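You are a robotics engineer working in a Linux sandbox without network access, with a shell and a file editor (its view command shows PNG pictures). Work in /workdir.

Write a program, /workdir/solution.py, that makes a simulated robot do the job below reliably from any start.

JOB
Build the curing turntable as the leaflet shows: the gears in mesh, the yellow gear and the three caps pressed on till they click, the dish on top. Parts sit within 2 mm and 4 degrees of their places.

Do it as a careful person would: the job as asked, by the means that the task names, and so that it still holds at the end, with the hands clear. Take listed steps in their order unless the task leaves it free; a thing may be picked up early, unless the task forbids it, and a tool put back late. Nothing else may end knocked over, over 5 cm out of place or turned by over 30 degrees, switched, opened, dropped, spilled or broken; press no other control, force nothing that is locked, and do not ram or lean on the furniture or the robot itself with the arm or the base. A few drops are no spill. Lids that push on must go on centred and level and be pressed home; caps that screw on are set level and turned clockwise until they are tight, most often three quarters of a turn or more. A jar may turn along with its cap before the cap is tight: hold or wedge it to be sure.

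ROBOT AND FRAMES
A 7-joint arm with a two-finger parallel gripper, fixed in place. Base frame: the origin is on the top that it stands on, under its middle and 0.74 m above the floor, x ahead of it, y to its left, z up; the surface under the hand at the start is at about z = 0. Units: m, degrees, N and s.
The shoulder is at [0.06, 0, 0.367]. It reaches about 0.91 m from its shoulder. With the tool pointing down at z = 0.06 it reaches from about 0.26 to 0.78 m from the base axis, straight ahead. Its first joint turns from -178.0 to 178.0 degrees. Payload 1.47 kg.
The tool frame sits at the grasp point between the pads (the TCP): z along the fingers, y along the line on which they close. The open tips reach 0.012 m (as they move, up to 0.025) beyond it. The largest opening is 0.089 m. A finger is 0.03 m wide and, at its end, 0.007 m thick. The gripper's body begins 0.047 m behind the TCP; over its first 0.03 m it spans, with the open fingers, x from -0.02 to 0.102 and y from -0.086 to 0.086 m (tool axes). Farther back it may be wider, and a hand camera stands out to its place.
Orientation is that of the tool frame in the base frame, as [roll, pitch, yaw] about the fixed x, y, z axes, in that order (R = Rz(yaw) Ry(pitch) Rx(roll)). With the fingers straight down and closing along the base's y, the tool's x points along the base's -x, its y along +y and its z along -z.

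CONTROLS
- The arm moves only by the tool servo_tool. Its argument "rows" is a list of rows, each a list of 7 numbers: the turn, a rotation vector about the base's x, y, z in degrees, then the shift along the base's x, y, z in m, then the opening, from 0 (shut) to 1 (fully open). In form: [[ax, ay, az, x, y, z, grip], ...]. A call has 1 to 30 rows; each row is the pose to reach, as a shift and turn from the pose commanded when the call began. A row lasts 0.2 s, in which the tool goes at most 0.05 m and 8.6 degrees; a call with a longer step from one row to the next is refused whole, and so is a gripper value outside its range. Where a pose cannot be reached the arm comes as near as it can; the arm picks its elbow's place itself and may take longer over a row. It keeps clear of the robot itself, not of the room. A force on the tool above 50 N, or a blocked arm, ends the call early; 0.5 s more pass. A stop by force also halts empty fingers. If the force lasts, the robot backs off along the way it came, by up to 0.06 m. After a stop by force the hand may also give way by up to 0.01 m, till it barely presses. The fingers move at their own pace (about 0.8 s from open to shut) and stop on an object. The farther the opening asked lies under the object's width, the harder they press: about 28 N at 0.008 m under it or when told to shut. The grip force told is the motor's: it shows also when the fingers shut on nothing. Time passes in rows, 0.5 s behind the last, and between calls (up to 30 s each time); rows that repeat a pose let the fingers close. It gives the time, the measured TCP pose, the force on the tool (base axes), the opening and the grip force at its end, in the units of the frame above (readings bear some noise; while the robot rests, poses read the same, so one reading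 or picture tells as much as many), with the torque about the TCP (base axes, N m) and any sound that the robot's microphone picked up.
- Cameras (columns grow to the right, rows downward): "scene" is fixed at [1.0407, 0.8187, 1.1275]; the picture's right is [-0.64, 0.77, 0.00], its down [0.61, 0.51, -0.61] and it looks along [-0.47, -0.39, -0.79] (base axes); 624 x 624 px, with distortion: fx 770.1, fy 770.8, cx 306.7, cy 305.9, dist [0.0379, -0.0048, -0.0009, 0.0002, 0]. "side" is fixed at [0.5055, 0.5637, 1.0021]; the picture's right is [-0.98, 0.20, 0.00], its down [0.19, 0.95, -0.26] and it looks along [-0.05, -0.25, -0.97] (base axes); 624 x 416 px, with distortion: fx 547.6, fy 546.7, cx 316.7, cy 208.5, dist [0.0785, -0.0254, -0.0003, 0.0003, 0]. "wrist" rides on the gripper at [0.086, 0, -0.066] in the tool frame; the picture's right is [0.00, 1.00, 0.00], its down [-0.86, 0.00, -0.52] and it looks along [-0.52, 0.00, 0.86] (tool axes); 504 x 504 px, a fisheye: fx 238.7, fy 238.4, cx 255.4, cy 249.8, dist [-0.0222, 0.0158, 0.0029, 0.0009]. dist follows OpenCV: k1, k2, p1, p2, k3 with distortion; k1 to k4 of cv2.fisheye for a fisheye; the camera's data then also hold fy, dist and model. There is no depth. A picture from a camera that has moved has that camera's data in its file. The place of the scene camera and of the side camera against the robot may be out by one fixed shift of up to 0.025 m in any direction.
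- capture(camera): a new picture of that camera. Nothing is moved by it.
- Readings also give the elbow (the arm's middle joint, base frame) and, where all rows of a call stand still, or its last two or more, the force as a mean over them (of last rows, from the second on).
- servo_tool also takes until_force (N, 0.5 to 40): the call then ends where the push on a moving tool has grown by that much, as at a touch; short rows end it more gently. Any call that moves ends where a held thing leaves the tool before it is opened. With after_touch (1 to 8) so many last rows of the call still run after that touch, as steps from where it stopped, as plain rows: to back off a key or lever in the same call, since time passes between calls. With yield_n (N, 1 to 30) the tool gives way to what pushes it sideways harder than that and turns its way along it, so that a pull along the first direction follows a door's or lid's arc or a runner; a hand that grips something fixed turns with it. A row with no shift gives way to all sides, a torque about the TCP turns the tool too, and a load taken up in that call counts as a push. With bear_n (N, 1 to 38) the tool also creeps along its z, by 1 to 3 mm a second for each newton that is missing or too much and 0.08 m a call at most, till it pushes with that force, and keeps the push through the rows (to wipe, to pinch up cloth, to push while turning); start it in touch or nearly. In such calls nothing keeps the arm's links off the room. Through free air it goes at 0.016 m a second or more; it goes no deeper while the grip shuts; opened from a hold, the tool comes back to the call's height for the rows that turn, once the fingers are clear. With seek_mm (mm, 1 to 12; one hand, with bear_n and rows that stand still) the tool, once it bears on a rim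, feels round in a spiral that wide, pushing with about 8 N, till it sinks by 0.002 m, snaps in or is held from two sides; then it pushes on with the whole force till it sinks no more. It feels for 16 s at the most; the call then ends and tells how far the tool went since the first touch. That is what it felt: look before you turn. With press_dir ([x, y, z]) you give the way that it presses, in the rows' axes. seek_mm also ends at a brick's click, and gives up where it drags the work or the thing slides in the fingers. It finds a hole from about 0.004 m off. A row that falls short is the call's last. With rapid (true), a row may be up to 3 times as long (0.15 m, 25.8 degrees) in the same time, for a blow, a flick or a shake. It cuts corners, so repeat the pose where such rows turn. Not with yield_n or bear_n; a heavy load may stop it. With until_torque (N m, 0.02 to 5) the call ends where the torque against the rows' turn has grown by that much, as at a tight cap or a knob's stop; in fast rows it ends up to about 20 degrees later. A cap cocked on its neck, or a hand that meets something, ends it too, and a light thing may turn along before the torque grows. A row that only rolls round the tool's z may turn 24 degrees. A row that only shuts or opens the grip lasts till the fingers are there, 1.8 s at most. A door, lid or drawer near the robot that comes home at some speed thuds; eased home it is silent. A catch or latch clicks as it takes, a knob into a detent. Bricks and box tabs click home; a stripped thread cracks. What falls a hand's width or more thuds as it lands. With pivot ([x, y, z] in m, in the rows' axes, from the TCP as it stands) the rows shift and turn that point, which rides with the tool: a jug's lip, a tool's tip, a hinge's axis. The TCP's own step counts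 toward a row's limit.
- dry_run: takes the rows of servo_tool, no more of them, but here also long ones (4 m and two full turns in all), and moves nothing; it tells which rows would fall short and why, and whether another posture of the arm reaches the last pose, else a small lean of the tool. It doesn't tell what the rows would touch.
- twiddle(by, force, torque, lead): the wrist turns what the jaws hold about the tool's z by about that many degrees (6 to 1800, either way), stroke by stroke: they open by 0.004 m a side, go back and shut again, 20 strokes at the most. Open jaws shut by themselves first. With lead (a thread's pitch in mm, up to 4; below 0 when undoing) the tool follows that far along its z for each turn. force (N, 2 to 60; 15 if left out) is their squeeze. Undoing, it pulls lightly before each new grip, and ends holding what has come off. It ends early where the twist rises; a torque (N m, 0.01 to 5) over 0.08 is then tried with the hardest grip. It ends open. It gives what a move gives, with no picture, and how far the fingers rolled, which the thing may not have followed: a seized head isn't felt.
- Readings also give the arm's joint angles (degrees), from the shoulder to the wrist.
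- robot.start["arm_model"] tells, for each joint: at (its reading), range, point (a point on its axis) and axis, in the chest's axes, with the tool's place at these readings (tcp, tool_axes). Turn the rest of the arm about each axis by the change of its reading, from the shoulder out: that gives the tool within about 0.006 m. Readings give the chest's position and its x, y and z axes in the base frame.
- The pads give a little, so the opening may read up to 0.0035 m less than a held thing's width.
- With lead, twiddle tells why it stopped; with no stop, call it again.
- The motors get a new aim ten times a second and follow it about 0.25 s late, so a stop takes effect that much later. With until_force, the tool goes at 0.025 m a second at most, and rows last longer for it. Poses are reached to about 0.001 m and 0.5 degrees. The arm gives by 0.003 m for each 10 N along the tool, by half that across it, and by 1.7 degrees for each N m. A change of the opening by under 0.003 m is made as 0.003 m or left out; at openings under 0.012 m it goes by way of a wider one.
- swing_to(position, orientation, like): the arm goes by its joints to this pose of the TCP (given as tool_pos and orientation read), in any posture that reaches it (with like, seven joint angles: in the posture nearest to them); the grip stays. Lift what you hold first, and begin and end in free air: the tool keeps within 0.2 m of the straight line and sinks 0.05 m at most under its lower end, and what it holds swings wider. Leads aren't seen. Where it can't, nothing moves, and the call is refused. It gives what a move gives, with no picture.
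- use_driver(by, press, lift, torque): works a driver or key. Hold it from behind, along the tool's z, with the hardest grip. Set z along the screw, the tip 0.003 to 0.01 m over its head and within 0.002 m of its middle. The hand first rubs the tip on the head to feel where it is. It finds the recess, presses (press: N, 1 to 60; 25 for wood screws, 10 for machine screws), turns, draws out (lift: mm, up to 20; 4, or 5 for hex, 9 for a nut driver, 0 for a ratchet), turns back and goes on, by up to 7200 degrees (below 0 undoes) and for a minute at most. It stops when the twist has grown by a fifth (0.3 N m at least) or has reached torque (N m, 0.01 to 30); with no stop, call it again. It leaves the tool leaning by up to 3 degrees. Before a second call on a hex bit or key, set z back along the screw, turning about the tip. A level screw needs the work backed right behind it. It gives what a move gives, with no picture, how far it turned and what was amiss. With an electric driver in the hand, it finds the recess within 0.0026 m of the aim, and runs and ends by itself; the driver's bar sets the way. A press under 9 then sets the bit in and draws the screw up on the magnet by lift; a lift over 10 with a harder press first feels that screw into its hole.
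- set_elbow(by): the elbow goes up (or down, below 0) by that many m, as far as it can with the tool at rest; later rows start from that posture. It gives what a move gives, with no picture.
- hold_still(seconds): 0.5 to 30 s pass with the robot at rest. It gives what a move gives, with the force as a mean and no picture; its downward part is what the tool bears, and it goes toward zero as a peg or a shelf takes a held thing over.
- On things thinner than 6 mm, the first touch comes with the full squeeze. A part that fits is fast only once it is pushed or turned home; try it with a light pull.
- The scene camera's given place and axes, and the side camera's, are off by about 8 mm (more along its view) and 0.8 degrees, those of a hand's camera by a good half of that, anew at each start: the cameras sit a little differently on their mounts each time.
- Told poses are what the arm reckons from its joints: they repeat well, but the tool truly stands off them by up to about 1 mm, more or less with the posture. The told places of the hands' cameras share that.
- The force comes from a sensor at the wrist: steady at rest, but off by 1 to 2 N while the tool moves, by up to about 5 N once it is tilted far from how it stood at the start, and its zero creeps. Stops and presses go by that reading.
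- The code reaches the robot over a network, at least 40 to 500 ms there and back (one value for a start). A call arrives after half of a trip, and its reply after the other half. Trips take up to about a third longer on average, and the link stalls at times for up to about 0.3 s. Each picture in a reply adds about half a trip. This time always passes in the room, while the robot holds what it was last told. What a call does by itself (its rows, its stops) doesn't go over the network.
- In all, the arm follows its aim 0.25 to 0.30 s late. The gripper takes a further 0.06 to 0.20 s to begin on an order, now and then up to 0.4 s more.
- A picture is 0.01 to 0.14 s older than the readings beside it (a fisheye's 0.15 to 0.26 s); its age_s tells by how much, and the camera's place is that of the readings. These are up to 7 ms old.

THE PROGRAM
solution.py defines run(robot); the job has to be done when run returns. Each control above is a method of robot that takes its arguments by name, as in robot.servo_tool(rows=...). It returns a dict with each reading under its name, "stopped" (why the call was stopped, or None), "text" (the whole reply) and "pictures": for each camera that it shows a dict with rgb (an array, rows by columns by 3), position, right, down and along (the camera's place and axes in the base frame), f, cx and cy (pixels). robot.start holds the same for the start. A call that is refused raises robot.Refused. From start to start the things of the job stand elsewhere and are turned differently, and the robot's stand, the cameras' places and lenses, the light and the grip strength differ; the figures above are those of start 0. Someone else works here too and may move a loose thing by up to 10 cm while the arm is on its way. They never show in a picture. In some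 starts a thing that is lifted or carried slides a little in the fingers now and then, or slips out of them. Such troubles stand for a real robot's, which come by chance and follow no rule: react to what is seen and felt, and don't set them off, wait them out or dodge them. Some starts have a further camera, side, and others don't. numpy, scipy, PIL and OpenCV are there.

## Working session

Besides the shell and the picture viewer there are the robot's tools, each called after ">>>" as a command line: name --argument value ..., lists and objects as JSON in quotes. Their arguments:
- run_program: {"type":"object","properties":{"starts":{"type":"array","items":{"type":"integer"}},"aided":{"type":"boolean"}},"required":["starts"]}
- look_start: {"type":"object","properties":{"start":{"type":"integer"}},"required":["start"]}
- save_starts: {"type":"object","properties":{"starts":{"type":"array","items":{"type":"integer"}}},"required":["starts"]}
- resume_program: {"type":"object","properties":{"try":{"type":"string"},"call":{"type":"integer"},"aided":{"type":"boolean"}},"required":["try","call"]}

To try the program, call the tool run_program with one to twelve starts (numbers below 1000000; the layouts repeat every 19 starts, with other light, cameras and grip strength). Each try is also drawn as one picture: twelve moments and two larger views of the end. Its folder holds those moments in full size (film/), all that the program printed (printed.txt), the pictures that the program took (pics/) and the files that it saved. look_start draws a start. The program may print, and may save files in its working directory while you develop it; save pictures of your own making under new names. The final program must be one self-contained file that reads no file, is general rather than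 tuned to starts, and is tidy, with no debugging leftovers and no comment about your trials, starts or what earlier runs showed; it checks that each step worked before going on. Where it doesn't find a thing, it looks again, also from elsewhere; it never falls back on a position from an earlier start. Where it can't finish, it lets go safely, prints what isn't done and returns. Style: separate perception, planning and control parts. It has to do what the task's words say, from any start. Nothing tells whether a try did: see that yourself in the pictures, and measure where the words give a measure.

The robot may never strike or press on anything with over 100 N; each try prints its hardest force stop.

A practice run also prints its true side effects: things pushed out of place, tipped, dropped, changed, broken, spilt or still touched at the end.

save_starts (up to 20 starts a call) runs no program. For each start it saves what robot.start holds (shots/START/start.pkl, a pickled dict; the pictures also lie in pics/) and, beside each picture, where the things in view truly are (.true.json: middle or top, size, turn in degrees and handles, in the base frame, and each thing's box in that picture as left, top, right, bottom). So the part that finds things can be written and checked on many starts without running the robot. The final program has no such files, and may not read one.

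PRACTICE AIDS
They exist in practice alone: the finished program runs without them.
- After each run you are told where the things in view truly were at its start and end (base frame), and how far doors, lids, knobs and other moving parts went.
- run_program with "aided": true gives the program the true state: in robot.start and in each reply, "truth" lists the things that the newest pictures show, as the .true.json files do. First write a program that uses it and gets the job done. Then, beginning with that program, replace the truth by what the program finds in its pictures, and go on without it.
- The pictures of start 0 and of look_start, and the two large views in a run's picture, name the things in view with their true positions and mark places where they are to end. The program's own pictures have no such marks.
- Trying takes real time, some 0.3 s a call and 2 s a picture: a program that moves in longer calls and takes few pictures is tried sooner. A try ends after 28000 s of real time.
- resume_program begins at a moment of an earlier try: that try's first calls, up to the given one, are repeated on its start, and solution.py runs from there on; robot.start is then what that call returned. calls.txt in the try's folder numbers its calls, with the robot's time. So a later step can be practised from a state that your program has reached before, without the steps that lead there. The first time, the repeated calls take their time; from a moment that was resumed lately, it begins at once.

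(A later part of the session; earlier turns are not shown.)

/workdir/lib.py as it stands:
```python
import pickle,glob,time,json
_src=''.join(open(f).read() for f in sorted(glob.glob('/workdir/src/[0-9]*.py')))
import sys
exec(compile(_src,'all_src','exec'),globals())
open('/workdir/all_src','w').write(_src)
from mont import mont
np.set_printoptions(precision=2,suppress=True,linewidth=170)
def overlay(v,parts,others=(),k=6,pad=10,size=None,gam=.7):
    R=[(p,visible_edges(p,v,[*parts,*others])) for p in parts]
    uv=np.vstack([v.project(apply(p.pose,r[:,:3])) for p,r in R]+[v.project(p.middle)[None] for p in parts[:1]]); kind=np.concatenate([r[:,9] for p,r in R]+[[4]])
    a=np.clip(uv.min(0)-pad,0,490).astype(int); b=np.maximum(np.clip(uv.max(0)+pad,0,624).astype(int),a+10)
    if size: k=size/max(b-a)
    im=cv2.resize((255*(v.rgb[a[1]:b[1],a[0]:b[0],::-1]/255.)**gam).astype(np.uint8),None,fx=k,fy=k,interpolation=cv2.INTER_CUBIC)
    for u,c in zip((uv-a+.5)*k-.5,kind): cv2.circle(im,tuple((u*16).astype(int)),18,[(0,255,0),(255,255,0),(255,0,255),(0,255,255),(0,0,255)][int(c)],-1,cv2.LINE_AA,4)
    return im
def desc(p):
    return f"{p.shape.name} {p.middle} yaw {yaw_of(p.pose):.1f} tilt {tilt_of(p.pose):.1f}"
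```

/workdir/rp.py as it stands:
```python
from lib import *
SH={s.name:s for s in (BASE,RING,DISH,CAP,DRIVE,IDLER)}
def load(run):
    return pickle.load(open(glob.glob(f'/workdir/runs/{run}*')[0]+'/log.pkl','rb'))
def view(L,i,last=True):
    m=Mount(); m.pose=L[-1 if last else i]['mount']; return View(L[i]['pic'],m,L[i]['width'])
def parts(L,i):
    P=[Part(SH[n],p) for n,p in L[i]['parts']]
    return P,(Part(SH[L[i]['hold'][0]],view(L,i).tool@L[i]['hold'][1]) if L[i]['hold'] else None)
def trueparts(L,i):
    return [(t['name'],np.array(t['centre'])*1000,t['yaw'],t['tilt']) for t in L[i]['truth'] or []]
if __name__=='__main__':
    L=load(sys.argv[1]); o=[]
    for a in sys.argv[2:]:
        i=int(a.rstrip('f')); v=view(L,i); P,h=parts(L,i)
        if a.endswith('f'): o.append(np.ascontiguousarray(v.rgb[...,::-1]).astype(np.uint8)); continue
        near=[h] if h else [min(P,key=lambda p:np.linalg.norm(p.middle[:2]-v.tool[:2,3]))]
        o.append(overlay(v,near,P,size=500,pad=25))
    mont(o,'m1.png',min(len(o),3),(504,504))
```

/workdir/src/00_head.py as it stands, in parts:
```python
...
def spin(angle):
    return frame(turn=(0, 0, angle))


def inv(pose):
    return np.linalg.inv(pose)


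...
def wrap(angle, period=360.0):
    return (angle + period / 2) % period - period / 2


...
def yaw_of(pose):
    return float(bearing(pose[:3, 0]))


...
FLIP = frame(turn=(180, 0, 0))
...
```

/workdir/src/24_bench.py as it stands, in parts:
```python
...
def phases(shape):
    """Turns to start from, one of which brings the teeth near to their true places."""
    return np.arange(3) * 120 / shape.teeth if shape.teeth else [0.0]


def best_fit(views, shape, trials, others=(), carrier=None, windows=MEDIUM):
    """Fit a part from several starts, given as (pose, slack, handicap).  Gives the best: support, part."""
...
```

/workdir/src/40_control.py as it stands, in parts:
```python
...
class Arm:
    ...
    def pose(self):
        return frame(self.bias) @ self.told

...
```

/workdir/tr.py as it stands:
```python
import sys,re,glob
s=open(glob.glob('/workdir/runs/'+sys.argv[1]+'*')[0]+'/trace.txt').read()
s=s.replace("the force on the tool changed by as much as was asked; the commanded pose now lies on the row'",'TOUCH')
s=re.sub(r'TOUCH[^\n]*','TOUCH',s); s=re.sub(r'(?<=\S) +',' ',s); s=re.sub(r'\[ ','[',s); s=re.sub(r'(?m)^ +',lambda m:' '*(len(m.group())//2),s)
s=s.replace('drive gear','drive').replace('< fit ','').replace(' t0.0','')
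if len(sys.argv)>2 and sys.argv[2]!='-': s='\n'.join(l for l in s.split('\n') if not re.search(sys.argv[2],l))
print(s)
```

```bash
cd /workdir; python tr.py 011_start0 - | sed -n 150,290p | cut -c1-220
```

```text
   #140 231.6 [445.6 260. 97. ] F [0.2 0.4 0.5] T [-0.05, 0.01, 0.01] w27.5
   #141 233.1 [445.6 259.6 121.8] F [0.2 0.4 0.2] T [-0.06, 0.03, 0.0] w27.5
 > verify idler@2
  #142 234.3 [445.1 259.3 135. ] F [0.1 0.5 0.1] T [-0.07, 0.02, 0.0] w59.5
  < track_base (v28) base[419.8 244. 46.5] y-178.3 0.86
  (v28) idler[445.3 259.6 70.3] y-130.5 t0.2 local[-25.85 -14.87 53.33] 0.82
> install idler@3
 > fetch idler
  > inspect idler[166.9 371.8 9. ] y0.0
    < candidates ((0.92, idler[169.6 372. 9. ] y0.0))
    < best_fit (0.84, idler[169. 372.7 17.7] y29.2 t0.5)
    (v29, v30) idler[168.9 372.6 17. ] y29.3 0.85
   < examine True
  > take idler[168.9 372.6 17. ] y29.3
   < plan_grasp ([168.9 372.6 44. ] h-1 l0, hold[-0. -0. 35.99] ax[-0. -0. -1.] )
   #152 250.0 [169.1 372.4 68.6] F [0. 0.2 0.1] T [-0.03, 0.0, 0.0] w27.5
   (v31) idler[168.9 372.7 17. ] y29.5 0.77
   #154 253.0 [168.4 373. 43.7] F [0.2 0.1 0.4] T [-0.01, 0.03, 0.01] w27.5
   #155 254.7 [168.4 373. 43.8] F [0.1 0.2 0.4] T [-0.02, 0.03, 0.0] w16.0
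   > measure_hold v32 (1.50, 1.50, 0.10, 0.30, 0.30, 3)
    (v32) idler[168.7 373.2 16.6] y28.5 t0.2 0.75
   < measure_hold idler[168.7 373.2 16.6] y28.5 t0.2
   #157 256.3 [168.2 372.6 64. ] F [0.1 0.3 -0.2] T [-0.04, 0.03, 0.0] w16.0
 > insert idler@3
  > hover idler@3
   < plan_fitting [393.3 258.1 97. ] h-40 l0
   #159 259.1 [302.2 325.8 145.9] F [2.9 -1.5 0.5] T [0.1, 0.29, 0.0] w0.0 heard: thud stopped: the held thing left the tool; the commanded pose is now the measured one
   ! hover Failure('the arm was stopped on its way')
  ! insert Failure('the arm was stopped on its way')
 > recover idler@3
  > locate_base 
   < track_base (v33, v34) base[419.6 243.9 46.5] y-178.4 0.78
  < locate_base (v33, v34)
  > survey 
   (v35, v36, v37, v38) board[419.5 264.3 4. ] y1.6 0.85
   < candidates ((0.85, ring[591.5 228.3 24.5] y0.0))
   < candidates ((0.82, dish[243.5 220.3 19.5] y0.0))
   < candidates ((0.92, idler[239.5 356.8 9. ] y0.0))
   < candidates ((1.23, cap[794.5 241.8 5.5] y0.0), (0.86, cap[622. 354.3 13.5] y0.0), (0.85, cap[467. 369.3 13.5] y0.0), (0.38, cap[772. -8.2 13.5] y0.0))
 > fetch idler
  > inspect idler[239.5 356.8 9. ] y0.0
    < candidates ((0.84, idler[239.7 354.5 9. ] y0.0))
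    < best_fit (0.84, idler[241.2 355.9 17.8] y24.4 t0.7)
    (v39, v40) idler[241.2 355.8 17. ] y24.3 0.82
   < examine True
  > take idler[241.2 355.8 17. ] y24.3
   < plan_grasp ([241.2 355.8 44. ] h-6 l0, hold[0. 0. 35.99] ax[0. -0. -1.] )
   #189 305.6 [241.5 355.9 68.6] F [0.1 0.3 0.1] T [-0.05, 0.01, 0.0] w27.5
   (v41) idler[241.1 355.8 17. ] y24.4 0.80
   #191 308.6 [241.2 355.8 44.2] F [0.3 0.3 0.3] T [-0.05, 0.06, 0.0] w27.5
   #192 310.4 [241.2 355.7 44.2] F [0.1 0.2 0.3] T [-0.02, 0.04, 0.0] w16.0
   > measure_hold v42 (1.50, 1.50, 0.10, 0.30, 0.30, 3)
    (v42) idler[241.1 355.8 17.2] y23.9 t0.2 0.78
   < measure_hold idler[241.1 355.8 17.2] y23.9 t0.2
   #194 312.1 [241.1 355. 64. ] F [0.1 0.2 -0.1] T [-0.02, 0.02, 0.0] w16.0
 > insert idler@3
  > hover idler@3
   < plan_fitting [393.2 257.8 97. ] h-40 l0
   #197 316.1 [393.3 257.8 128.9] F [0.1 0.3 0.2] T [-0.04, 0.02, 0.0] w15.5
   > measure_hold v43 (1, 1, 0.30, 0.50, 0.50, 3)
    (v43) idler[392.8 258. 101.8] y-11.2 t0.1 0.53
   < measure_hold idler[392.8 258. 101.8] y-11.2 t0.1
   < track_base (v43) base[419.6 243.8 46.5] y-178.3 0.87
   < plan_fitting [393.4 257.7 96.9] h-39 l0
   #199 317.6 [393.2 257.8 129. ] F [0.4 0.2 0.2] T [-0.03, 0.07, -0.01] w15.5
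  < hover [393.4 257.7 96.9] h-39 l0
   #200 318.8 [393.2 257.7 129. ] F [0.2 0.3 0.1] T [-0.05, 0.05, 0.0] w15.5
   #201 323.6 [393.3 258.2 106.3] F [-0.2 -0.1 0.3] T [-0.01, -0.02, 0.0] w15.5 stopped in row 21: the force on the tool changed by as much as was asked; the commanded pose now lies on the r
   #202 324.8 [393.4 258.2 106.3] F [0.1 0.2 0.4] T [-0.06, 0.04, 0.0] w15.5
   #203 326.1 [393.3 258.2 106.3] F [0.1 0.1 0.6] T [-0.04, 0.03, 0.0] w15.5 stopped in row 3: the force on the tool changed by as much as was asked; the commanded pose now lies on the ro
   #204 327.2 [393.3 258.3 106.3] F [0.1 0.2 0.4] T [-0.07, 0.01, 0.0] w15.5
   #205 328.6 [393.3 258.2 106.3] F [0. -0.1 0.8] T [-0.02, 0.01, 0.0] w15.5 stopped in row 3: the force on the tool changed by as much as was asked; the commanded pose now lies on the ro
   #206 329.8 [393.3 258.3 106.3] F [0.1 0.2 0.4] T [-0.02, 0.0, 0.0] w15.5
   #207 331.1 [393.3 258.3 106.3] F [0.2 0.1 0.8] T [-0.05, 0.04, 0.0] w15.5 stopped in row 3: the force on the tool changed by as much as was asked; the commanded pose now lies on the ro
   #208 332.2 [393.3 258.3 106.3] F [0.1 0.2 0.4] T [-0.03, 0.02, 0.0] w15.5
   #209 333.4 [393.4 258.1 106.3] F [0. 0.2 0.5] T [-0.04, 0.02, 0.0] w15.5 stopped in row 3: the force on the tool changed by as much as was asked; the commanded pose now lies on the ro
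   #210 334.6 [393.4 258.1 106.3] F [0.2 0.4 0.3] T [-0.05, 0.01, 0.0] w15.5
   #211 335.9 [393.4 258.1 106.3] F [0.1 0.4 0.4] T [-0.08, 0.03, 0.0] w15.5 stopped in row 3: the force on the tool changed by as much as was asked; the commanded pose now lies on the ro
   #212 337.0 [393.4 258.1 106.3] F [0.1 0.2 0.4] T [-0.02, 0.02, 0.0] w15.5
   #213 338.4 [393.4 258.1 106.3] F [0.3 0. 0.6] T [-0.03, 0.05, 0.0] w15.5 stopped in row 3: the force on the tool changed by as much as was asked; the commanded pose now lies on the ro
   #214 339.5 [393.4 258.2 106.3] F [0.1 0.3 0.4] T [-0.07, 0.04, 0.0] w15.5
   #215 340.9 [393.4 258.2 106.3] F [0.1 0.2 0.4] T [-0.06, 0.02, 0.0] w15.5 stopped in row 3: the force on the tool changed by as much as was asked; the commanded pose now lies on the ro
   #216 342.0 [393.4 258.2 106.3] F [0.2 0.3 0.5] T [-0.06, 0.01, 0.0] w15.5
   #217 343.3 [393.3 258.2 106.3] F [0. 0.4 0.7] T [-0.09, 0.02, 0.0] w15.5 stopped in row 3: the force on the tool changed by as much as was asked; the commanded pose now lies on the ro
   #218 344.4 [393.4 258.3 106.3] F [0.1 0.3 0.5] T [-0.06, 0.0, 0.0] w15.5
   #219 345.8 [393.3 258.3 106.3] F [-0.1 0.4 0.8] T [-0.09, 0.0, 0.0] w15.5 stopped in row 3: the force on the tool changed by as much as was asked; the commanded pose now lies on the ro
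   #220 346.9 [393.3 258.3 106.3] F [0.2 0.3 0.5] T [-0.07, 0.02, 0.0] w15.5
   #221 348.3 [393.3 258.3 106.3] F [0.2 0.4 0.7] T [-0.09, 0.04, 0.0] w15.5 stopped in row 3: the force on the tool changed by as much as was asked; the commanded pose now lies on the ro
   #222 349.4 [393.3 258.4 106.3] F [0.3 0.3 0.5] T [-0.05, 0.04, 0.0] w15.5
   #223 350.6 [393.4 258.1 106.3] F [0.1 0.5 0.4] T [-0.09, 0.04, 0.0] w15.5 stopped in row 3: the force on the tool changed by as much as was asked; the commanded pose now lies on the ro
   #224 351.8 [393.4 258.1 106.3] F [0.3 0.5 0.4] T [-0.11, 0.04, 0.0] w15.5
   #225 353.1 [393.4 258.1 106.3] F [0.2 0.2 0.5] T [-0.06, 0.05, 0.0] w15.5 stopped in row 3: the force on the tool changed by as much as was asked; the commanded pose now lies on the ro
   #226 354.2 [393.4 258.1 106.3] F [0.2 0.4 0.5] T [-0.07, 0.05, 0.0] w15.5
   #227 355.6 [393.4 258.1 106.3] F [0.2 0.3 0.6] T [-0.08, 0.05, 0.0] w15.5 stopped in row 3: the force on the tool changed by as much as was asked; the commanded pose now lies on the ro
   #228 356.7 [393.3 258.2 106.3] F [0.2 0.4 0.6] T [-0.07, 0.05, 0.0] w15.5
   #229 358.1 [393.4 258.2 106.3] F [0.3 -0.1 0.5] T [-0.03, 0.05, 0.0] w15.5 stopped in row 3: the force on the tool changed by as much as was asked; the commanded pose now lies on the ro
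   #230 359.2 [393.4 258.3 106.3] F [0.2 0.3 0.5] T [-0.03, 0.01, 0.0] w15.5
   #231 360.6 [393.4 258.2 106.3] F [0.4 0.4 0.5] T [-0.09, 0.07, 0.0] w15.5 stopped in row 3: the force on the tool changed by as much as was asked; the commanded pose now lies on the ro
   #232 361.7 [393.3 258.3 106.3] F [0.1 0.4 0.5] T [-0.05, 0.05, 0.0] w15.5
   #233 363.1 [393.4 258.3 106.3] F [0.1 0.3 0.8] T [-0.08, 0.03, 0.0] w15.5 stopped in row 3: the force on the tool changed by as much as was asked; the commanded pose now lies on the ro
   #234 364.2 [393.3 258.4 106.3] F [0.1 0.3 0.6] T [-0.06, 0.03, 0.0] w15.5
   #235 365.4 [393.4 258.2 106.3] F [0.3 0.1 0.7] T [-0.06, 0.05, 0.0] w15.5 stopped in row 3: the force on the tool changed by as much as was asked; the commanded pose now lies on the ro
   #236 366.6 [393.3 258.3 106.3] F [0.1 0.3 0.5] T [-0.05, 0.02, 0.0] w15.5
   #237 367.9 [393.4 258.3 106.3] F [0.1 0.2 0.4] T [-0.07, 0.03, 0.0] w15.5 stopped in row 3: the force on the tool changed by as much as was asked; the commanded pose now lies on the ro
   #238 369.0 [393.3 258.4 106.3] F [0.1 0.4 0.5] T [-0.05, 0.05, 0.0] w15.5
   #239 370.2 [393.4 258.3 106.3] F [0.2 0.4 0.2] T [-0.06, 0.04, 0.0] w15.5 stopped in row 3: the force on the tool changed by as much as was asked; the commanded pose now lies on the ro
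   #240 371.4 [393.4 258.3 106.3] F [0.1 0.3 0.4] T [-0.03, 0.03, 0.0] w15.5
   #241 372.6 [393.4 258.2 106.2] F [0.2 0. 0.6] T [-0.03, 0.03, 0.0] w15.5 stopped in row 2: the force on the tool changed by as much as was asked; the commanded pose now lies on the ro
   #242 373.7 [393.3 258.4 106.2] F [0.1 0.2 0.4] T [-0.08, 0.01, 0.0] w15.5
   #243 374.9 [393.4 258.2 106.3] F [-0.1 0.3 0.5] T [-0.06, 0.01, -0.01] w15.5 stopped in row 3: the force on the tool changed by as much as was asked; the commanded pose now lies on the ro
   #244 376.1 [393.4 258.3 106.3] F [0.2 0.3 0.3] T [-0.04, 0.03, 0.0] w15.5
   #245 377.4 [393.4 258.4 106.2] F [0. -0.2 0.6] T [0.0, 0.05, 0.0] w15.5 stopped in row 3: the force on the tool changed by as much as was asked; the commanded pose now lies on the ro
   #246 378.5 [393.4 258.4 106.3] F [0.1 0.3 0.4] T [-0.05, 0.03, 0.0] w15.5
   #247 379.7 [393.4 258.2 106.2] F [-0.1 0. 0.4] T [-0.05, 0.0, -0.01] w15.5 stopped in row 3: the force on the tool changed by as much as was asked; the commanded pose now lies on the ro
   #248 380.9 [393.4 258.3 106.3] F [0.2 0.3 0.3] T [-0.1, 0.03, 0.0] w15.5
   #249 382.2 [393.4 258.3 106.3] F [0. 0.5 0.7] T [-0.09, 0.01, 0.0] w15.5 stopped in row 3: the force on the tool changed by as much as was asked; the commanded pose now lies on the ro
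   #250 383.3 [393.4 258.4 106.3] F [0.2 0.3 0.4] T [-0.09, 0.08, 0.0] w15.5
   #251 384.6 [393.4 258.2 106.2] F [0.1 0.4 0.3] T [-0.07, 0.04, -0.01] w15.5 stopped in row 3: the force on the tool changed by as much as was asked; the commanded pose now lies on the ro
   #252 385.7 [393.4 258.2 106.2] F [0.2 0.2 0.4] T [-0.07, 0.01, 0.0] w15.5
   #253 387.1 [393.4 258.3 106.2] F [0. 0.2 0.6] T [-0.06, 0.01, 0.0] w15.5 stopped in row 3: the force on the tool changed by as much as was asked; the commanded pose now lies on the ro
   #254 388.2 [393.4 258.3 106.3] F [0.1 0.4 0.4] T [-0.05, 0.02, 0.0] w15.5
   #255 389.5 [393.4 258.3 106.2] F [-0.1 0.3 0.8] T [-0.06, 0.01, 0.0] w15.5 stopped in row 3: the force on the tool changed by as much as was asked; the commanded pose now lies on the ro
   #256 390.6 [393.4 258.3 106.3] F [0.2 0.4 0.4] T [-0.08, 0.06, 0.0] w15.5
   #257 391.9 [393.4 258.3 106.2] F [0.3 0.4 0.4] T [-0.08, 0.04, 0.0] w15.5 stopped in row 3: the force on the tool changed by as much as was asked; the commanded pose now lies on the ro
   #258 393.1 [393.3 258.4 106.2] F [0.3 0.3 0.4] T [-0.1, 0.05, 0.0] w15.5
   #259 394.4 [393.5 258.2 106.2] F [0.2 0.1 0.6] T [-0.05, 0.03, -0.01] w15.5 stopped in row 3: the force on the tool changed by as much as was asked; the commanded pose now lies on the ro
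   #260 395.5 [393.4 258.4 106.3] F [0.2 0.4 0.4] T [-0.07, 0.06, 0.0] w15.5
  < lower 9.47
  ! insert Failure('the idler stopped short of its seat')
 > recover idler@3
  > set_down 
   < plan_set_down [299.9 350.8 44.2] h-0 l0
   #263 401.7 [300.3 350.3 145.1] F [0.1 0.4 0. ] T [-0.06, 0.02, -0.01] w0.0 heard: thud stopped: the held thing left the tool; the commanded pose is now the measured one
   ! set_down Failure('the arm was stopped on its way')
  ! recover Failure('the arm was stopped on its way')
 ! install Failure('the arm was stopped on its way')
```

```bash
cd /workdir; python rp.py 011_start0 42 43 43f 28 ; grep -n -A3 -B3 'upper arm' runs/011_start11/calls.txt | cut -c1-600 | head -20; ls runs/011_start11 runs/011_start11/film | head -40
```

```text
runs/011_start11:
calls.txt
film
film.png
log.pkl
pics
printed.txt
solution.py
trace.txt

runs/011_start11/film:
00_0s.png
01_23s.png
02_54s.png
03_79s.png
04_122s.png
05_155s.png
06_203s.png
07_257s.png
08_322s.png
09_380s.png
10_468s.png
11_574s.png
```

View /workdir/m1.png

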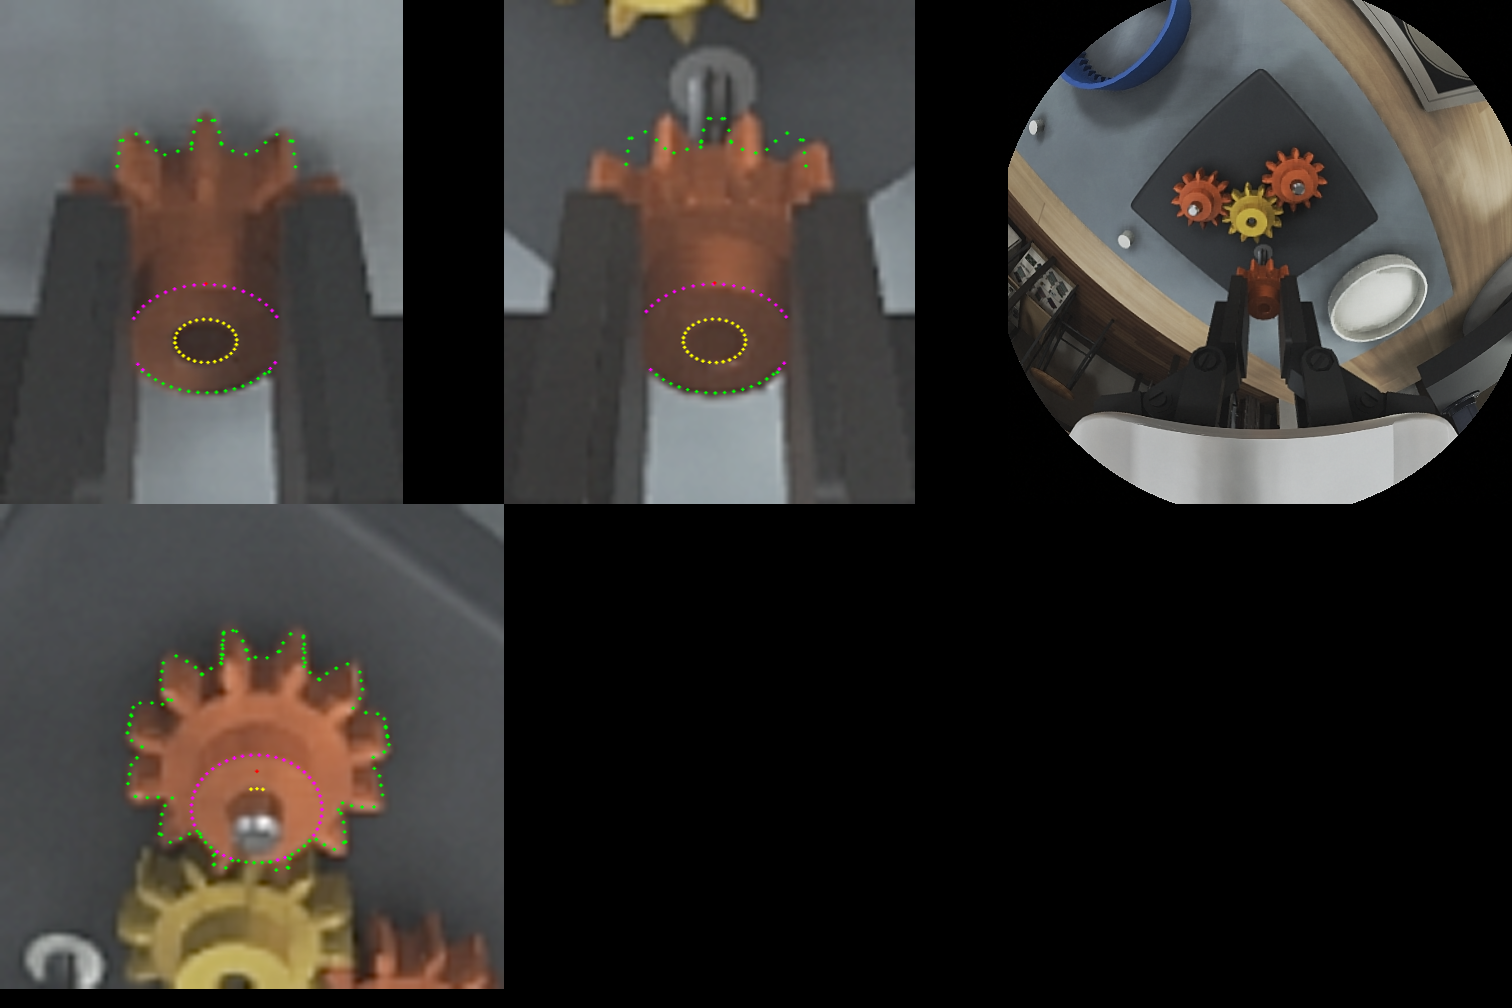

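```bash
cd /workdir; cat > a1.py <<'E'
from rp import *
for r in ['009_start12','011_start0','011_start1/','011_start3','011_start4','011_start9','011_start10','011_start11','011_start18']:
    L=pickle.load(open('/workdir/runs/'+r.rstrip('/')+'/log.pkl','rb')); out=[]
    for i,e in enumerate(L):
        if e['hold'] and e['width']>1:
            v=view(L,i); P,h=parts(L,i); sh=h.shape
            tr=[(h.pose@spin(a),[1.5,1.5,1.5,2,2,5],0) for a in phases(sh)]
            s,p=best_fit([v],sh,tr,P)
            H=inv(v.tool)@p.pose; H0=e['hold'][1]
            out.append(f"{i}:{sh.name[:3]} w{e['width']:.1f} ph{wrap(yaw_of(FLIP@H),360/max(sh.teeth,1))*(sh.teeth>0):.0f} d{np.round(H[:3,3]-H0[:3,3],1)} t{np.degrees(np.arccos(min(1,H[:3,2]@H0[:3,2]))):.0f} s{s:.2f}".replace('  ',' ').replace('[ ','['))
    print(r,'; '.join(out))
E
python a1.py
```

```text
009_start12 14:dri w16.0 ph-1 d[0.4 0.2 -1. ] t0 s0.70; 15:dri w16.0 ph-2 d[0.9 -0.3 -0.9] t1 s0.71; 20:idl w15.6 ph15 d[1. -0.1 -0.7] t1 s0.76; 21:idl w15.6 ph-14 d[0.8 -0.1 -0.6] t0 s0.69; 26:idl w16.0 ph-1 d[1.4 -0.2 -1.2] t1 s0.73; 27:idl w16.0 ph-0 d[1.5 -0. -1.1] t1 s0.64; 32:idl w16.0 ph-1 d[1.4 -0.2 -0.7] t2 s0.75; 33:idl w16.0 ph-1 d[1.2 -0.4 -0.7] t2 s0.66; 38:cap w13.7 ph0 d[-2.  0.3 1.4] t1 s0.45; 39:cap w13.7 ph0 d[-1.4 -0.5 1.6] t1 s0.67; 44:cap w14.0 ph0 d[-2.  0.2 1.1] t1 s0.64; 45:cap w14.0 ph0 d[-1.6 0.1 1.4] t2 s0.62; 50:cap w14.0 ph0 d[-0.6 -0. -0.1] t1 s0.38; 51:cap w14.0 ph0 d[-1.7 -0.3 1.4] t1 s0.67; 56:rin w6.0 ph1 d[-1.1 -0.7 -0.1] t1 s0.68; 57:rin w6.0 ph1 d[0.1 0.1 -0.2] t0 s0.72; 62:dis w4.8 ph0 d[0.2 0.3 -0.4] t0 s0.87; 63:dis w4.8 ph0 d[0.2 -0.3 -0.1] t0 s0.90
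011_start0 14:dri w16.0 ph-0 d[0.4 -0.2 -0.8] t0 s0.62; 15:dri w16.0 ph-0 d[1.  0.1 -1.2] t0 s0.73; 20:idl w16.0 ph8 d[0.6 0.2 -0.6] t1 s0.71; 21:idl w16.0 ph6 d[0.4 -0.3 -0.6] t1 s0.81; 26:idl w15.5 ph12 d[0.2 0.1 -0.8] t1 s0.70; 27:idl w15.5 ph12 d[0.3 -0. -0.3] t1 s0.82; 32:idl w16.0 ph-1 d[1. -0.4 -1.1] t1 s0.81; 42:idl w16.0 ph-1 d[0.7 -0.4 -0.9] t1 s0.80; 43:idl w15.5 ph-13 d[0.7 -0.2 -1. ] t1 s0.74
011_start1/ 14:dri w15.6 ph14 d[1.1 -0. -0.9] t1 s0.67; 15:dri w15.6 ph15 d[0.9 0.2 -0.9] t1 s0.69; 20:idl w15.6 ph-14 d[0.7 0.1 -1. ] t1 s0.67; 21:idl w15.6 ph-14 d[0.7 0.3 -0.8] t1 s0.64; 26:idl w15.6 ph-14 d[0.9 0.3 -1.1] t1 s0.67; 27:idl w15.6 ph-13 d[1.3 0.4 -1.3] t0 s0.69; 32:idl w15.6 ph11 d[0.9 -0.4 -0.9] t2 s0.67; 42:idl w15.9 ph-0 d[0.7 -0. -1. ] t1 s0.65; 43:idl w15.9 ph1 d[1.4 -0.1 -1.3] t1 s0.60; 48:cap w13.6 ph0 d[-0.9 0.2 1.6] t1 s0.64; 49:cap w13.6 ph0 d[-0.7 -0.3 0.4] t0 s0.64; 54:cap w14.0 ph0 d[-1.5 0.  0.9] t1 s0.47; 55:cap w14.0 ph0 d[0.5 -0.2 0.3] t1 s0.64; 60:cap w14.0 ph-0 d[-1.7 0.4 0.5] t2 s0.63; 61:cap w14.0 ph-0 d[-0.1 -0.5 0.5] t1 s0.57; 66:rin w6.0 ph2 d[-1.3 -1.3 0.5] t2 s0.74; 67:rin w6.0 ph2 d[0. -0.1 0.4] t1 s0.77; 72:dis w4.8 ph0 d[-0.1 0. -0.5] t0 s0.88; 73:dis w4.8 ph0 d[0.2 -0.3 -0.2] t0 s0.91
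011_start3 14:dri w16.0 ph-1 d[1. -0.2 -0.7] t0 s0.74; 15:dri w16.0 ph-0 d[1.3 -0.1 -1.1] t1 s0.77; 20:idl w15.6 ph13 d[0.7 -0.4 -0.9] t1 s0.61; 21:idl w15.6 ph14 d[0.8 0. -0.5] t1 s0.70; 26:idl w15.6 ph-15 d[1.4 0. -1.1] t1 s0.68; 27:idl w15.6 ph14 d[1.1 -0.3 -1.9] t1 s0.70; 32:idl w16.0 ph-2 d[0.9 -0.6 -0.4] t1 s0.68; 43:idl w15.6 ph14 d[1. -0.4 -1. ] t1 s0.74; 53:idl w15.6 ph-15 d[1.1 -0.3 -0.6] t1 s0.73; 54:idl w15.6 ph15 d[0.5 0. -1.4] t1 s0.68; 67:cap w13.6 ph0 d[-1.3 -0.3 1.2] t1 s0.77
011_start4 14:dri w15.6 ph14 d[0.4 -0.5 -0.8] t1 s0.77; 15:dri w15.6 ph-14 d[1.3 -0.1 -1.4] t1 s0.77; 20:idl w16.1 ph-2 d[0.6 -0.2 -0.1] t1 s0.59; 21:idl w16.1 ph-1 d[0.5 0.3 -0.3] t1 s0.71; 26:idl w15.6 ph-14 d[1.1 -0. -1.1] t1 s0.76; 27:idl w15.6 ph-15 d[1.4 -0.2 -1.5] t1 s0.71; 32:idl w16.1 ph-2 d[0.6 -0.5 -1. ] t1 s0.74; 33:idl w16.1 ph-1 d[0.9 -0.1 -0.9] t0 s0.68; 38:cap w13.6 ph-0 d[-1.3 -0.  1.1] t2 s0.54; 39:cap w13.6 ph-0 d[-0.7 0.3 1.1] t0 s0.73; 44:cap w13.6 ph0 d[-1.8 0.2 1.1] t1 s0.61; 45:cap w13.6 ph0 d[0.2 -0.1 0.6] t2 s0.54; 63:cap w13.6 ph-0 d[-0.6 0.  1.2] t1 s0.61; 67:cap w14.0 ph0 d[-1.2 0.  0.2] t3 s0.47; 68:cap w14.0 ph0 d[-1.3 0.1 1.6] t1 s0.69; 73:rin w6.0 ph-4 d[-0.8 -1.3 0.6] t2 s0.68; 74:rin w6.0 ph-4 d[-0. -0.3 0.7] t1 s0.74; 79:dis w4.8 ph-0 d[-0.5 0. -0.5] t0 s0.87; 80:dis w3.9 ph-0 d[-0.7 0.6 0.2] t1 s0.22
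011_start9 14:dri w16.1 ph7 d[0.5 -0.2 -1.2] t1 s0.70; 15:dri w16.1 ph5 d[0.9 -0.5 -0.9] t1 s0.64; 20:idl w15.6 ph14 d[0.7 -0.3 -1.1] t1 s0.78; 21:idl w15.6 ph14 d[0.9 -0. -0.8] t1 s0.76; 26:idl w16.1 ph-1 d[1.2 -0.4 -1.1] t1 s0.75; 27:idl w16.1 ph-2 d[1.1 -0.6 -0.9] t2 s0.73; 32:idl w16.1 ph0 d[0.7 0. -1.4] t1 s0.64
011_start10 23:dri w15.5 ph-15 d[1.4 -0.1 -1.1] t0 s0.67; 24:dri w15.5 ph-14 d[1.2 0.3 -1.6] t1 s0.64; 29:idl w15.8 ph-4 d[0.2 -0.1 -0.9] t0 s0.67; 30:idl w15.5 ph-13 d[0.8 -0.3 -1.5] t0 s0.82; 35:idl w15.8 ph-1 d[0.3 -0.2 -1.3] t0 s0.72; 45:idl w15.5 ph15 d[0.9 -0.1 -0.8] t0 s0.72; 46:idl w15.5 ph-15 d[0.9 0.2 -0.6] t1 s0.74; 51:idl w15.5 ph14 d[0.8 -0.1 -0.7] t0 s0.68; 52:idl w15.5 ph14 d[0.8 0. -0.6] t1 s0.79; 57:cap w13.9 ph-0 d[-1.5 -0.1 1. ] t1 s0.75; 58:cap w13.9 ph-0 d[-0.5 0.3 1. ] t1 s0.54; 63:cap w13.9 ph0 d[-1.3 -0.1 0.9] t2 s0.51; 64:cap w13.9 ph0 d[0.3 -0.  0.5] t1 s0.55; 69:cap w13.9 ph-0 d[-1.6 0.1 1.6] t1 s0.71; 70:cap w13.9 ph-0 d[-2.3 0.  0.9] t0 s0.72; 75:rin w5.9 ph-0 d[0.2 -1.1 0.1] t1 s0.69; 76:rin w5.9 ph-1 d[-0.1 0.2 0.1] t1 s0.75; 81:dis w4.3 ph-0 d[-0.4 -0.1 -1.1] t0 s0.89; 91:dis w5.0 ph-0 d[-0.4 0.4 -0.2] t0 s0.86; 92:dis w5.0 ph-0 d[0.1 -0.1 0.3] t0 s0.88
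011_start11 14:dri w16.0 ph-1 d[1.3 -0.2 -0.7] t2 s0.75; 15:dri w16.0 ph1 d[1.3 -0. -1.2] t1 s0.79; 20:idl w16.0 ph2 d[1.3 0.5 -0.9] t1 s0.68; 21:idl w16.0 ph0 d[0.7 0.1 -0.5] t1 s0.73; 26:idl w15.6 ph14 d[0.4 -0.2 -1. ] t2 s0.76; 27:idl w15.6 ph14 d[1.4 -0.4 -1.4] t1 s0.72; 32:idl w15.6 ph-14 d[0.8 0.1 -1.1] t1 s0.71; 33:idl w15.6 ph-15 d[1.3 -0.2 -1.6] t1 s0.74; 38:cap w14.1 ph0 d[-1.8 0.4 0.9] t1 s0.62; 39:cap w14.1 ph0 d[-0.8 -1.5 0.4] t0 s0.43; 44:cap w14.1 ph0 d[-1.3 0.4 1.5] t2 s0.68; 45:cap w14.1 ph0 d[-1.7 -0.2 1.7] t2 s0.76; 50:cap w14.1 ph0 d[-0.5 0.4 -0.3] t2 s0.61
011_start18 14:dri w15.6 ph-15 d[0.7 0.2 -0.2] t1 s0.80; 15:dri w15.6 ph-14 d[1. 0. -1.] t0 s0.76; 20:idl w15.6 ph14 d[0.5 -0.1 -0.7] t1 s0.80; 21:idl w15.6 ph15 d[1.2 -0. -1. ] t2 s0.68; 26:idl w15.6 ph13 d[1. 0. -2.] t1 s0.75; 27:idl w15.6 ph14 d[2.  0.2 -1.8] t1 s0.68; 32:idl w15.6 ph15 d[1.  0.1 -0.8] t1 s0.74; 33:idl w15.6 ph14 d[1.1 -0.2 -0.8] t2 s0.74; 38:cap w14.0 ph0 d[-0.8 0.2 0.2] t3 s0.66; 39:cap w13.5 ph0 d[-0.1 0.6 1.1] t2 s0.67; 44:cap w14.0 ph0 d[-1.2 -0.  1. ] t1 s0.58; 45:cap w13.5 ph0 d[0.1 0. 1.9] t0 s0.67; 50:cap w14.0 ph0 d[-1.2 0.2 1.1] t2 s0.64; 51:cap w14.0 ph0 d[-1.3 -0.1 1.3] t1 s0.71; 56:rin w6.0 ph-4 d[-0. -1.  0.3] t1 s0.74; 57:rin w6.0 ph3 d[0.6 1. 1.1] t2 s0.60; 67:rin w6.0 ph-4 d[-1.2 -1.1 0.3] t2 s0.73; 68:rin w6.0 ph-4 d[-0.1 0.  0.1] t0 s0.77; 78:rin w6.0 ph-4 d[-1. -1.2 0.3] t2 s0.72; 84:dis w4.7 ph-0 d[0.1 0.7 -0.5] t0 s0.90; 85:dis w4.7 ph-0 d[0.2 -0.4 -0. ] t1 s0.90
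```

```bash
cd /workdir; sed -n 314,325p runs/011_start11/calls.txt | cut -c1-400; cat runs/011_start11/printed.txt | tail
```

```text
314 548.7 s servo_tool
315 555.9 s servo_tool
316 558.2 s servo_tool
317 560.6 s swing_to
318 563.8 s servo_tool
319 565.1 s servo_tool
320 571.0 s servo_tool
321 573.5 s servo_tool
During handling of the above exception, another exception occurred:

Traceback (most recent call last):
  File "solution.py", line 1193, in rise
    self.go(upright(self.aim, height), rest=0)
    ~~~~~~~^^^^^^^^^^^^^^^^^^^^^^^^^^^^^^^^^^^
  File "solution.py", line 1168, in go
    raise Failure("the arm was stopped on its way")
<run_path>.Failure: the arm was stopped on its way
pictures 51 calls 321 cpu 63
```

View /workdir/runs/011_start11/film/11_574s.png

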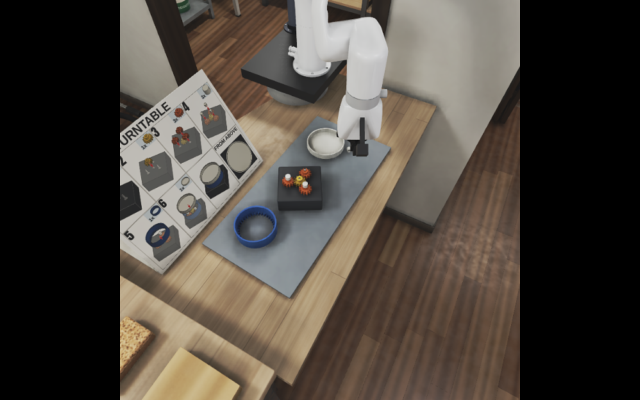

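```bash
cd /workdir; python tr.py 011_start18 - | awk '/install ring/{f=1} f' | grep -v 'stopped in row . *: the force' | cut -c1-170 | head -120
```

```text
> install ring@0
 > fetch ring
  > inspect ring[461.6 -156.3 24.5] y0.0
    < candidates ((0.90, ring[462.6 -159.3 24.5] y0.0))
    < best_fit (0.71, ring[460. -157.5 24.8] y4.4 t0.4)
    (v53, v54) ring[459.9 -157.4 24.5] y4.5 0.71
   < examine True
  > take ring[459.9 -157.4 24.5] y4.5
   < plan_grasp ([427.2 -195.7 46.7] h-40 l0, hold[0. -50.32 38.74] ax[0. -0. -1.] )
   #339 607.5 [427.3 -195.2 71.7] F [-0.1 -0.4 -0.2] T [0.07, -0.02, 0.02] w19.5
   (v55) ring[459.7 -157.1 24.5] y4.8 0.73
   #341 611.2 [427.3 -194.5 46.7] F [0. -0.1 -0.1] T [0.05, -0.01, 0.03] w19.5
   #342 613.4 [427.2 -194.6 46.7] F [-0.2 -0.4 -0.1] T [0.05, -0.03, 0.02] w6.0
   > measure_hold v56 (1.50, 1.50, 0.10, 0.30, 0.30, 3)
    (v56) ring[460.5 -155.9 24.5] y5.1 t1.1 0.69
   < measure_hold ring[460.5 -155.9 24.5] y5.1 t1.1
   #344 615.7 [427.1 -194.8 66.7] F [-0.2 -0.5 -0.8] T [0.07, -0.02, 0.02] w6.0
 > insert ring@0
  > hover ring@0
   < plan_fitting [363.2 -68.2 99.3] h14 l1
   #347 621.5 [363. -69. 137.] F [-0.1 -0.6 -0.6] T [0.08, -0.04, 0.01] w6.0
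   > measure_hold v57 (1, 1, 0.30, 0.50, 0.50, 3)
    (v57) ring[351.9 -20.5 113.9] y58.5 t0.7 0.54
   < measure_hold ring[351.9 -20.5 113.9] y58.5 t0.7
   < track_base (v57) base[351. -18.8 46.5] y134.6 0.78
   < plan_fitting [362.8 -66.7 100. ] h15 l1
   #349 623.9 [362.9 -67.5 137.6] F [-0.2 -0.5 -0.7] T [0.06, -0.04, 0.03] w6.0
  < hover [362.8 -66.7 100. ] h15 l1
   #350 625.3 [363. -67.6 137.6] F [-0.2 -0.5 -0.7] T [0.06, -0.04, 0.03] w6.0
   #351 632.4 [363.5 -67.1 102.4] F [-0.6 -0.6 0.5] T [0.12, -0.12, 0.02] w6.0 stopped in row 30: the force on the tool changed by as much as was asked; the commanded pos
   #352 633.8 [363.2 -66.9 102.9] F [0.5 -1.2 0.8] T [0.21, -0.09, 0.0] w6.0
   #353 635.4 [363.2 -67. 102.4] F [0.2 -2. 2.4] T [0.27, -0.09, 0.04] w6.0
   #354 637.0 [363.4 -66.9 102.5] F [-0.4 -1.5 3.6] T [0.27, -0.14, 0.06] w6.0
   #355 638.5 [363. -67.2 102.7] F [-0.1 -0.7 1.1] T [0.18, -0.07, 0.01] w6.0
  < lower 2.50
  ! insert Failure('the ring stopped short of its seat')
 > recover ring@0
  > set_down 
   < plan_set_down [441.5 -202.1 48.4] h-30 l0
   #359 648.7 [441.5 -202.3 62.5] F [-0.2 -0.4 -0.6] T [0.04, -0.03, 0.02] w6.0
    #360 650.1 [441.5 -202.2 62.4] F [-0.2 -0.4 -0.7] T [0.04, -0.04, 0.02] w6.0
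    #361 653.2 [442.1 -202.5 53.2] F [-0.3 -0.4 -0.1] T [0.06, -0.05, 0.02] w6.0 stopped in row 11: the force on the tool changed by as much as was asked; the commanded p
    #362 654.6 [442.1 -202.5 53.2] F [-0.3 -0.5 0. ] T [0.08, -0.05, 0.03] w6.0
    #364 657.7 [442.1 -202.5 53.2] F [-0.6 -0.4 0.1] T [0.09, -0.08, 0.03] w6.0
    #366 660.6 [442.1 -202.5 53.2] F [-0.3 -0.5 -0. ] T [0.07, -0.07, 0.03] w6.0
    #368 663.6 [442.1 -202.5 53.2] F [-0.4 -0.5 0. ] T [0.09, -0.06, 0.03] w6.0
    #370 666.5 [442.1 -202.6 53.2] F [-0.4 -0.5 0. ] T [0.06, -0.04, 0.02] w6.0
    #372 669.5 [442. -202.6 53.2] F [-0.4 -0.5 0. ] T [0.09, -0.07, 0.03] w6.0
    #374 672.4 [442. -202.6 53.2] F [-0.3 -0.5 -0. ] T [0.09, -0.07, 0.02] w6.0
    #376 675.3 [442. -202.6 53.2] F [-0.4 -0.5 0. ] T [0.08, -0.07, 0.03] w6.0
    #378 678.2 [442. -202.6 53.2] F [-0.3 -0.5 -0.1] T [0.08, -0.07, 0.03] w6.0
    #380 681.1 [442. -202.6 53.2] F [-0.4 -0.5 -0. ] T [0.08, -0.09, 0.02] w6.0
    #382 684.0 [442. -202.7 53.2] F [-0.7 -0.6 0. ] T [0.09, -0.1, 0.03] w6.0
    #384 686.8 [442. -202.7 53.2] F [-0.3 -0.5 -0.1] T [0.08, -0.09, 0.04] w6.0
    #386 689.7 [441.9 -202.7 53.2] F [-0.7 -0.5 0. ] T [0.09, -0.06, 0.03] w6.0
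    #388 692.5 [441.9 -202.7 53.2] F [-0.4 -0.4 -0. ] T [0.11, -0.08, 0.03] w6.0
    #390 695.4 [441.9 -202.7 53.2] F [-0.6 -0.5 0. ] T [0.07, -0.08, 0.03] w6.0
    #392 698.3 [442. -202.6 53.2] F [0. -0.2 0. ] T [0.09, -0.08, 0.03] w6.0
    #394 701.1 [441.9 -202.6 53.2] F [-0.5 -0.5 0. ] T [0.07, -0.08, 0.02] w6.0
    #396 704.0 [441.9 -202.7 53.2] F [-0.4 -0.5 -0. ] T [0.07, -0.04, 0.03] w6.0
    #398 707.0 [441.8 -202.7 53.2] F [-0.7 -0.4 0. ] T [0.05, -0.06, 0.03] w6.0
    #400 709.8 [441.8 -202.7 53.2] F [-0.4 -0.5 -0. ] T [0.09, -0.07, 0.02] w6.0
    #402 712.9 [441.9 -202.5 53.2] F [-0.6 -0.4 0. ] T [0.07, -0.05, 0.03] w6.0
    #404 715.8 [441.9 -202.5 53.2] F [-0.5 -0.4 -0.1] T [0.06, -0.08, 0.03] w6.0
    #406 718.6 [441.9 -202.6 53.2] F [-0.6 -0.4 0. ] T [0.08, -0.07, 0.03] w6.0
    #408 721.4 [441.9 -202.6 53.2] F [-0.4 -0.4 -0.1] T [0.04, -0.06, 0.03] w6.0
    #410 724.3 [441.9 -202.6 53.2] F [-0.6 -0.3 -0. ] T [0.06, -0.07, 0.03] w6.0
    #412 727.2 [442. -202.6 53.2] F [-0.5 -0.5 -0.1] T [0.1, -0.05, 0.02] w6.0
    #414 730.1 [442. -202.7 53.2] F [-0.4 -0.5 -0.1] T [0.1, -0.06, 0.03] w6.0
    #416 733.0 [442. -202.7 53.2] F [-0.5 -0.5 -0.1] T [0.06, -0.07, 0.03] w6.0
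    #418 735.9 [442. -202.7 53.2] F [-0.4 -0.5 -0.1] T [0.06, -0.12, 0.02] w6.0
    #420 738.8 [442. -202.7 53.2] F [-0.5 -0.4 -0.1] T [0.06, -0.1, 0.02] w6.0
   < lower 4.83
   > release 
    #421 740.8 [442. -202.7 53.1] F [-0.4 -0.5 -0.2] T [0.08, -0.08, 0.03] w18.7
    #422 742.6 [441.6 -202.7 78.4] F [-0.2 -0.5 -0.2] T [0.09, -0.07, 0.03] w18.7
  < set_down ring[467.6 -159.8 30.8] y14.9 t1.3
  > locate_base 
   < track_base (v58, v59) base[351.4 -18.9 46.5] y134.4 0.77
  < locate_base (v58, v59)
  > survey 
   (v60, v61, v62, v63) board[365.8 -4.6 4. ] y134.6 0.85
   < candidates ((0.88, ring[469.8 -156.6 24.5] y0.0))
   < candidates ((0.69, dish[213.8 91.4 19.5] y0.0))
 > fetch ring
  > inspect ring[469.8 -156.6 24.5] y0.0
    < candidates ((0.92, ring[466.8 -159.6 24.5] y0.0))
    < best_fit (0.71, ring[467.1 -158.8 24.8] y3.4 t0.2)
    (v64, v65) ring[467. -158.8 24.5] y3.4 0.71
   < examine True
  > take ring[467. -158.8 24.5] y3.4
   < plan_grasp ([433.6 -196.4 46.7] h-42 l0, hold[0. -50.32 38.74] ax[-0. -0. -1.] )
   #451 793.6 [433.1 -196.8 71.5] F [-0.3 -0.5 -0.1] T [0.09, -0.07, 0.03] w19.5
   (v66) ring[467.3 -158.2 24.5] y3.7 0.67
   #453 797.3 [433.5 -196. 46.4] F [-0.4 -0.4 -0.3] T [0.09, -0.07, 0.02] w19.5
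   #454 799.3 [433.5 -196. 46.4] F [-0.2 -0.5 -0.2] T [0.1, -0.05, 0.03] w6.0
   > measure_hold v67 (1.50, 1.50, 0.10, 0.30, 0.30, 3)
    (v67) ring[466.5 -157.1 24.5] y5.0 t0.9 0.70
   < measure_hold ring[466.5 -157.1 24.5] y5.0 t0.9
   #456 801.6 [433.9 -195.8 66.4] F [-0.4 -0.4 -0.9] T [0.04, -0.06, 0.01] w6.0
 > insert ring@0
  > hover ring@0
   < plan_fitting [363.2 -68.2 99.3] h13 l1
   #459 806.6 [363.1 -68. 137.7] F [-0.1 -0.4 -0.9] T [0.03, -0.06, 0.02] w6.0
   > measure_hold v68 (1, 1, 0.30, 0.50, 0.50, 3)
    (v68) ring[351.4 -18.6 114.5] y59.0 t0.4 0.74
   < measure_hold ring[351.4 -18.6 114.5] y59.0 t0.4
   < track_base (v68) base[351.1 -18.7 46.5] y134.5 0.72
   < plan_fitting [362.6 -68. 99.6] h13 l1
   #461 808.9 [362.6 -67.9 137.2] F [-0.3 0. -0.9] T [-0.01, -0.07, 0.02] w6.0
  < hover [362.6 -68. 99.6] h13 l1
   #462 810.3 [362.4 -67.8 137.3] F [-0.2 -0.3 -0.8] T [0.03, -0.07, 0.03] w6.0
   #463 817.4 [362.7 -68.1 103. ] F [0. -0.4 -0.7] T [0.04, -0.04, 0.03] w6.0 stopped in row 30: the force on the tool changed by as much as was asked; the commanded pose
   #464 818.8 [362.8 -68.2 103. ] F [-0. -0.3 -0.6] T [0.05, 0.02, 0.03] w6.0
   #466 821.9 [363.1 -68.1 102.3] F [-0.4 -0.4 0.6] T [0.11, 0.09, 0.04] w6.0
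   #467 823.4 [362.9 -68. 102. ] F [0.2 -0.7 2.3] T [0.14, 0.15, 0.04] w6.0
   #468 825.0 [362.9 -67.9 102. ] F [-0.2 -0.4 2.6] T [0.13, 0.13, 0.04] w6.0
   #469 826.6 [363.1 -68. 101.6] F [-0.6 -0.5 5. ] T [0.15, 0.25, 0.05] w6.0
   #470 828.1 [362.8 -67.9 102.1] F [-0. -0.4 0.9] T [0.09, 0.01, 0.03] w6.0
  < lower 2.02
```

```bash
cd /workdir; python rp.py 011_start18 56f 57f 68f 56 57 68
```

```text
(no output)
```

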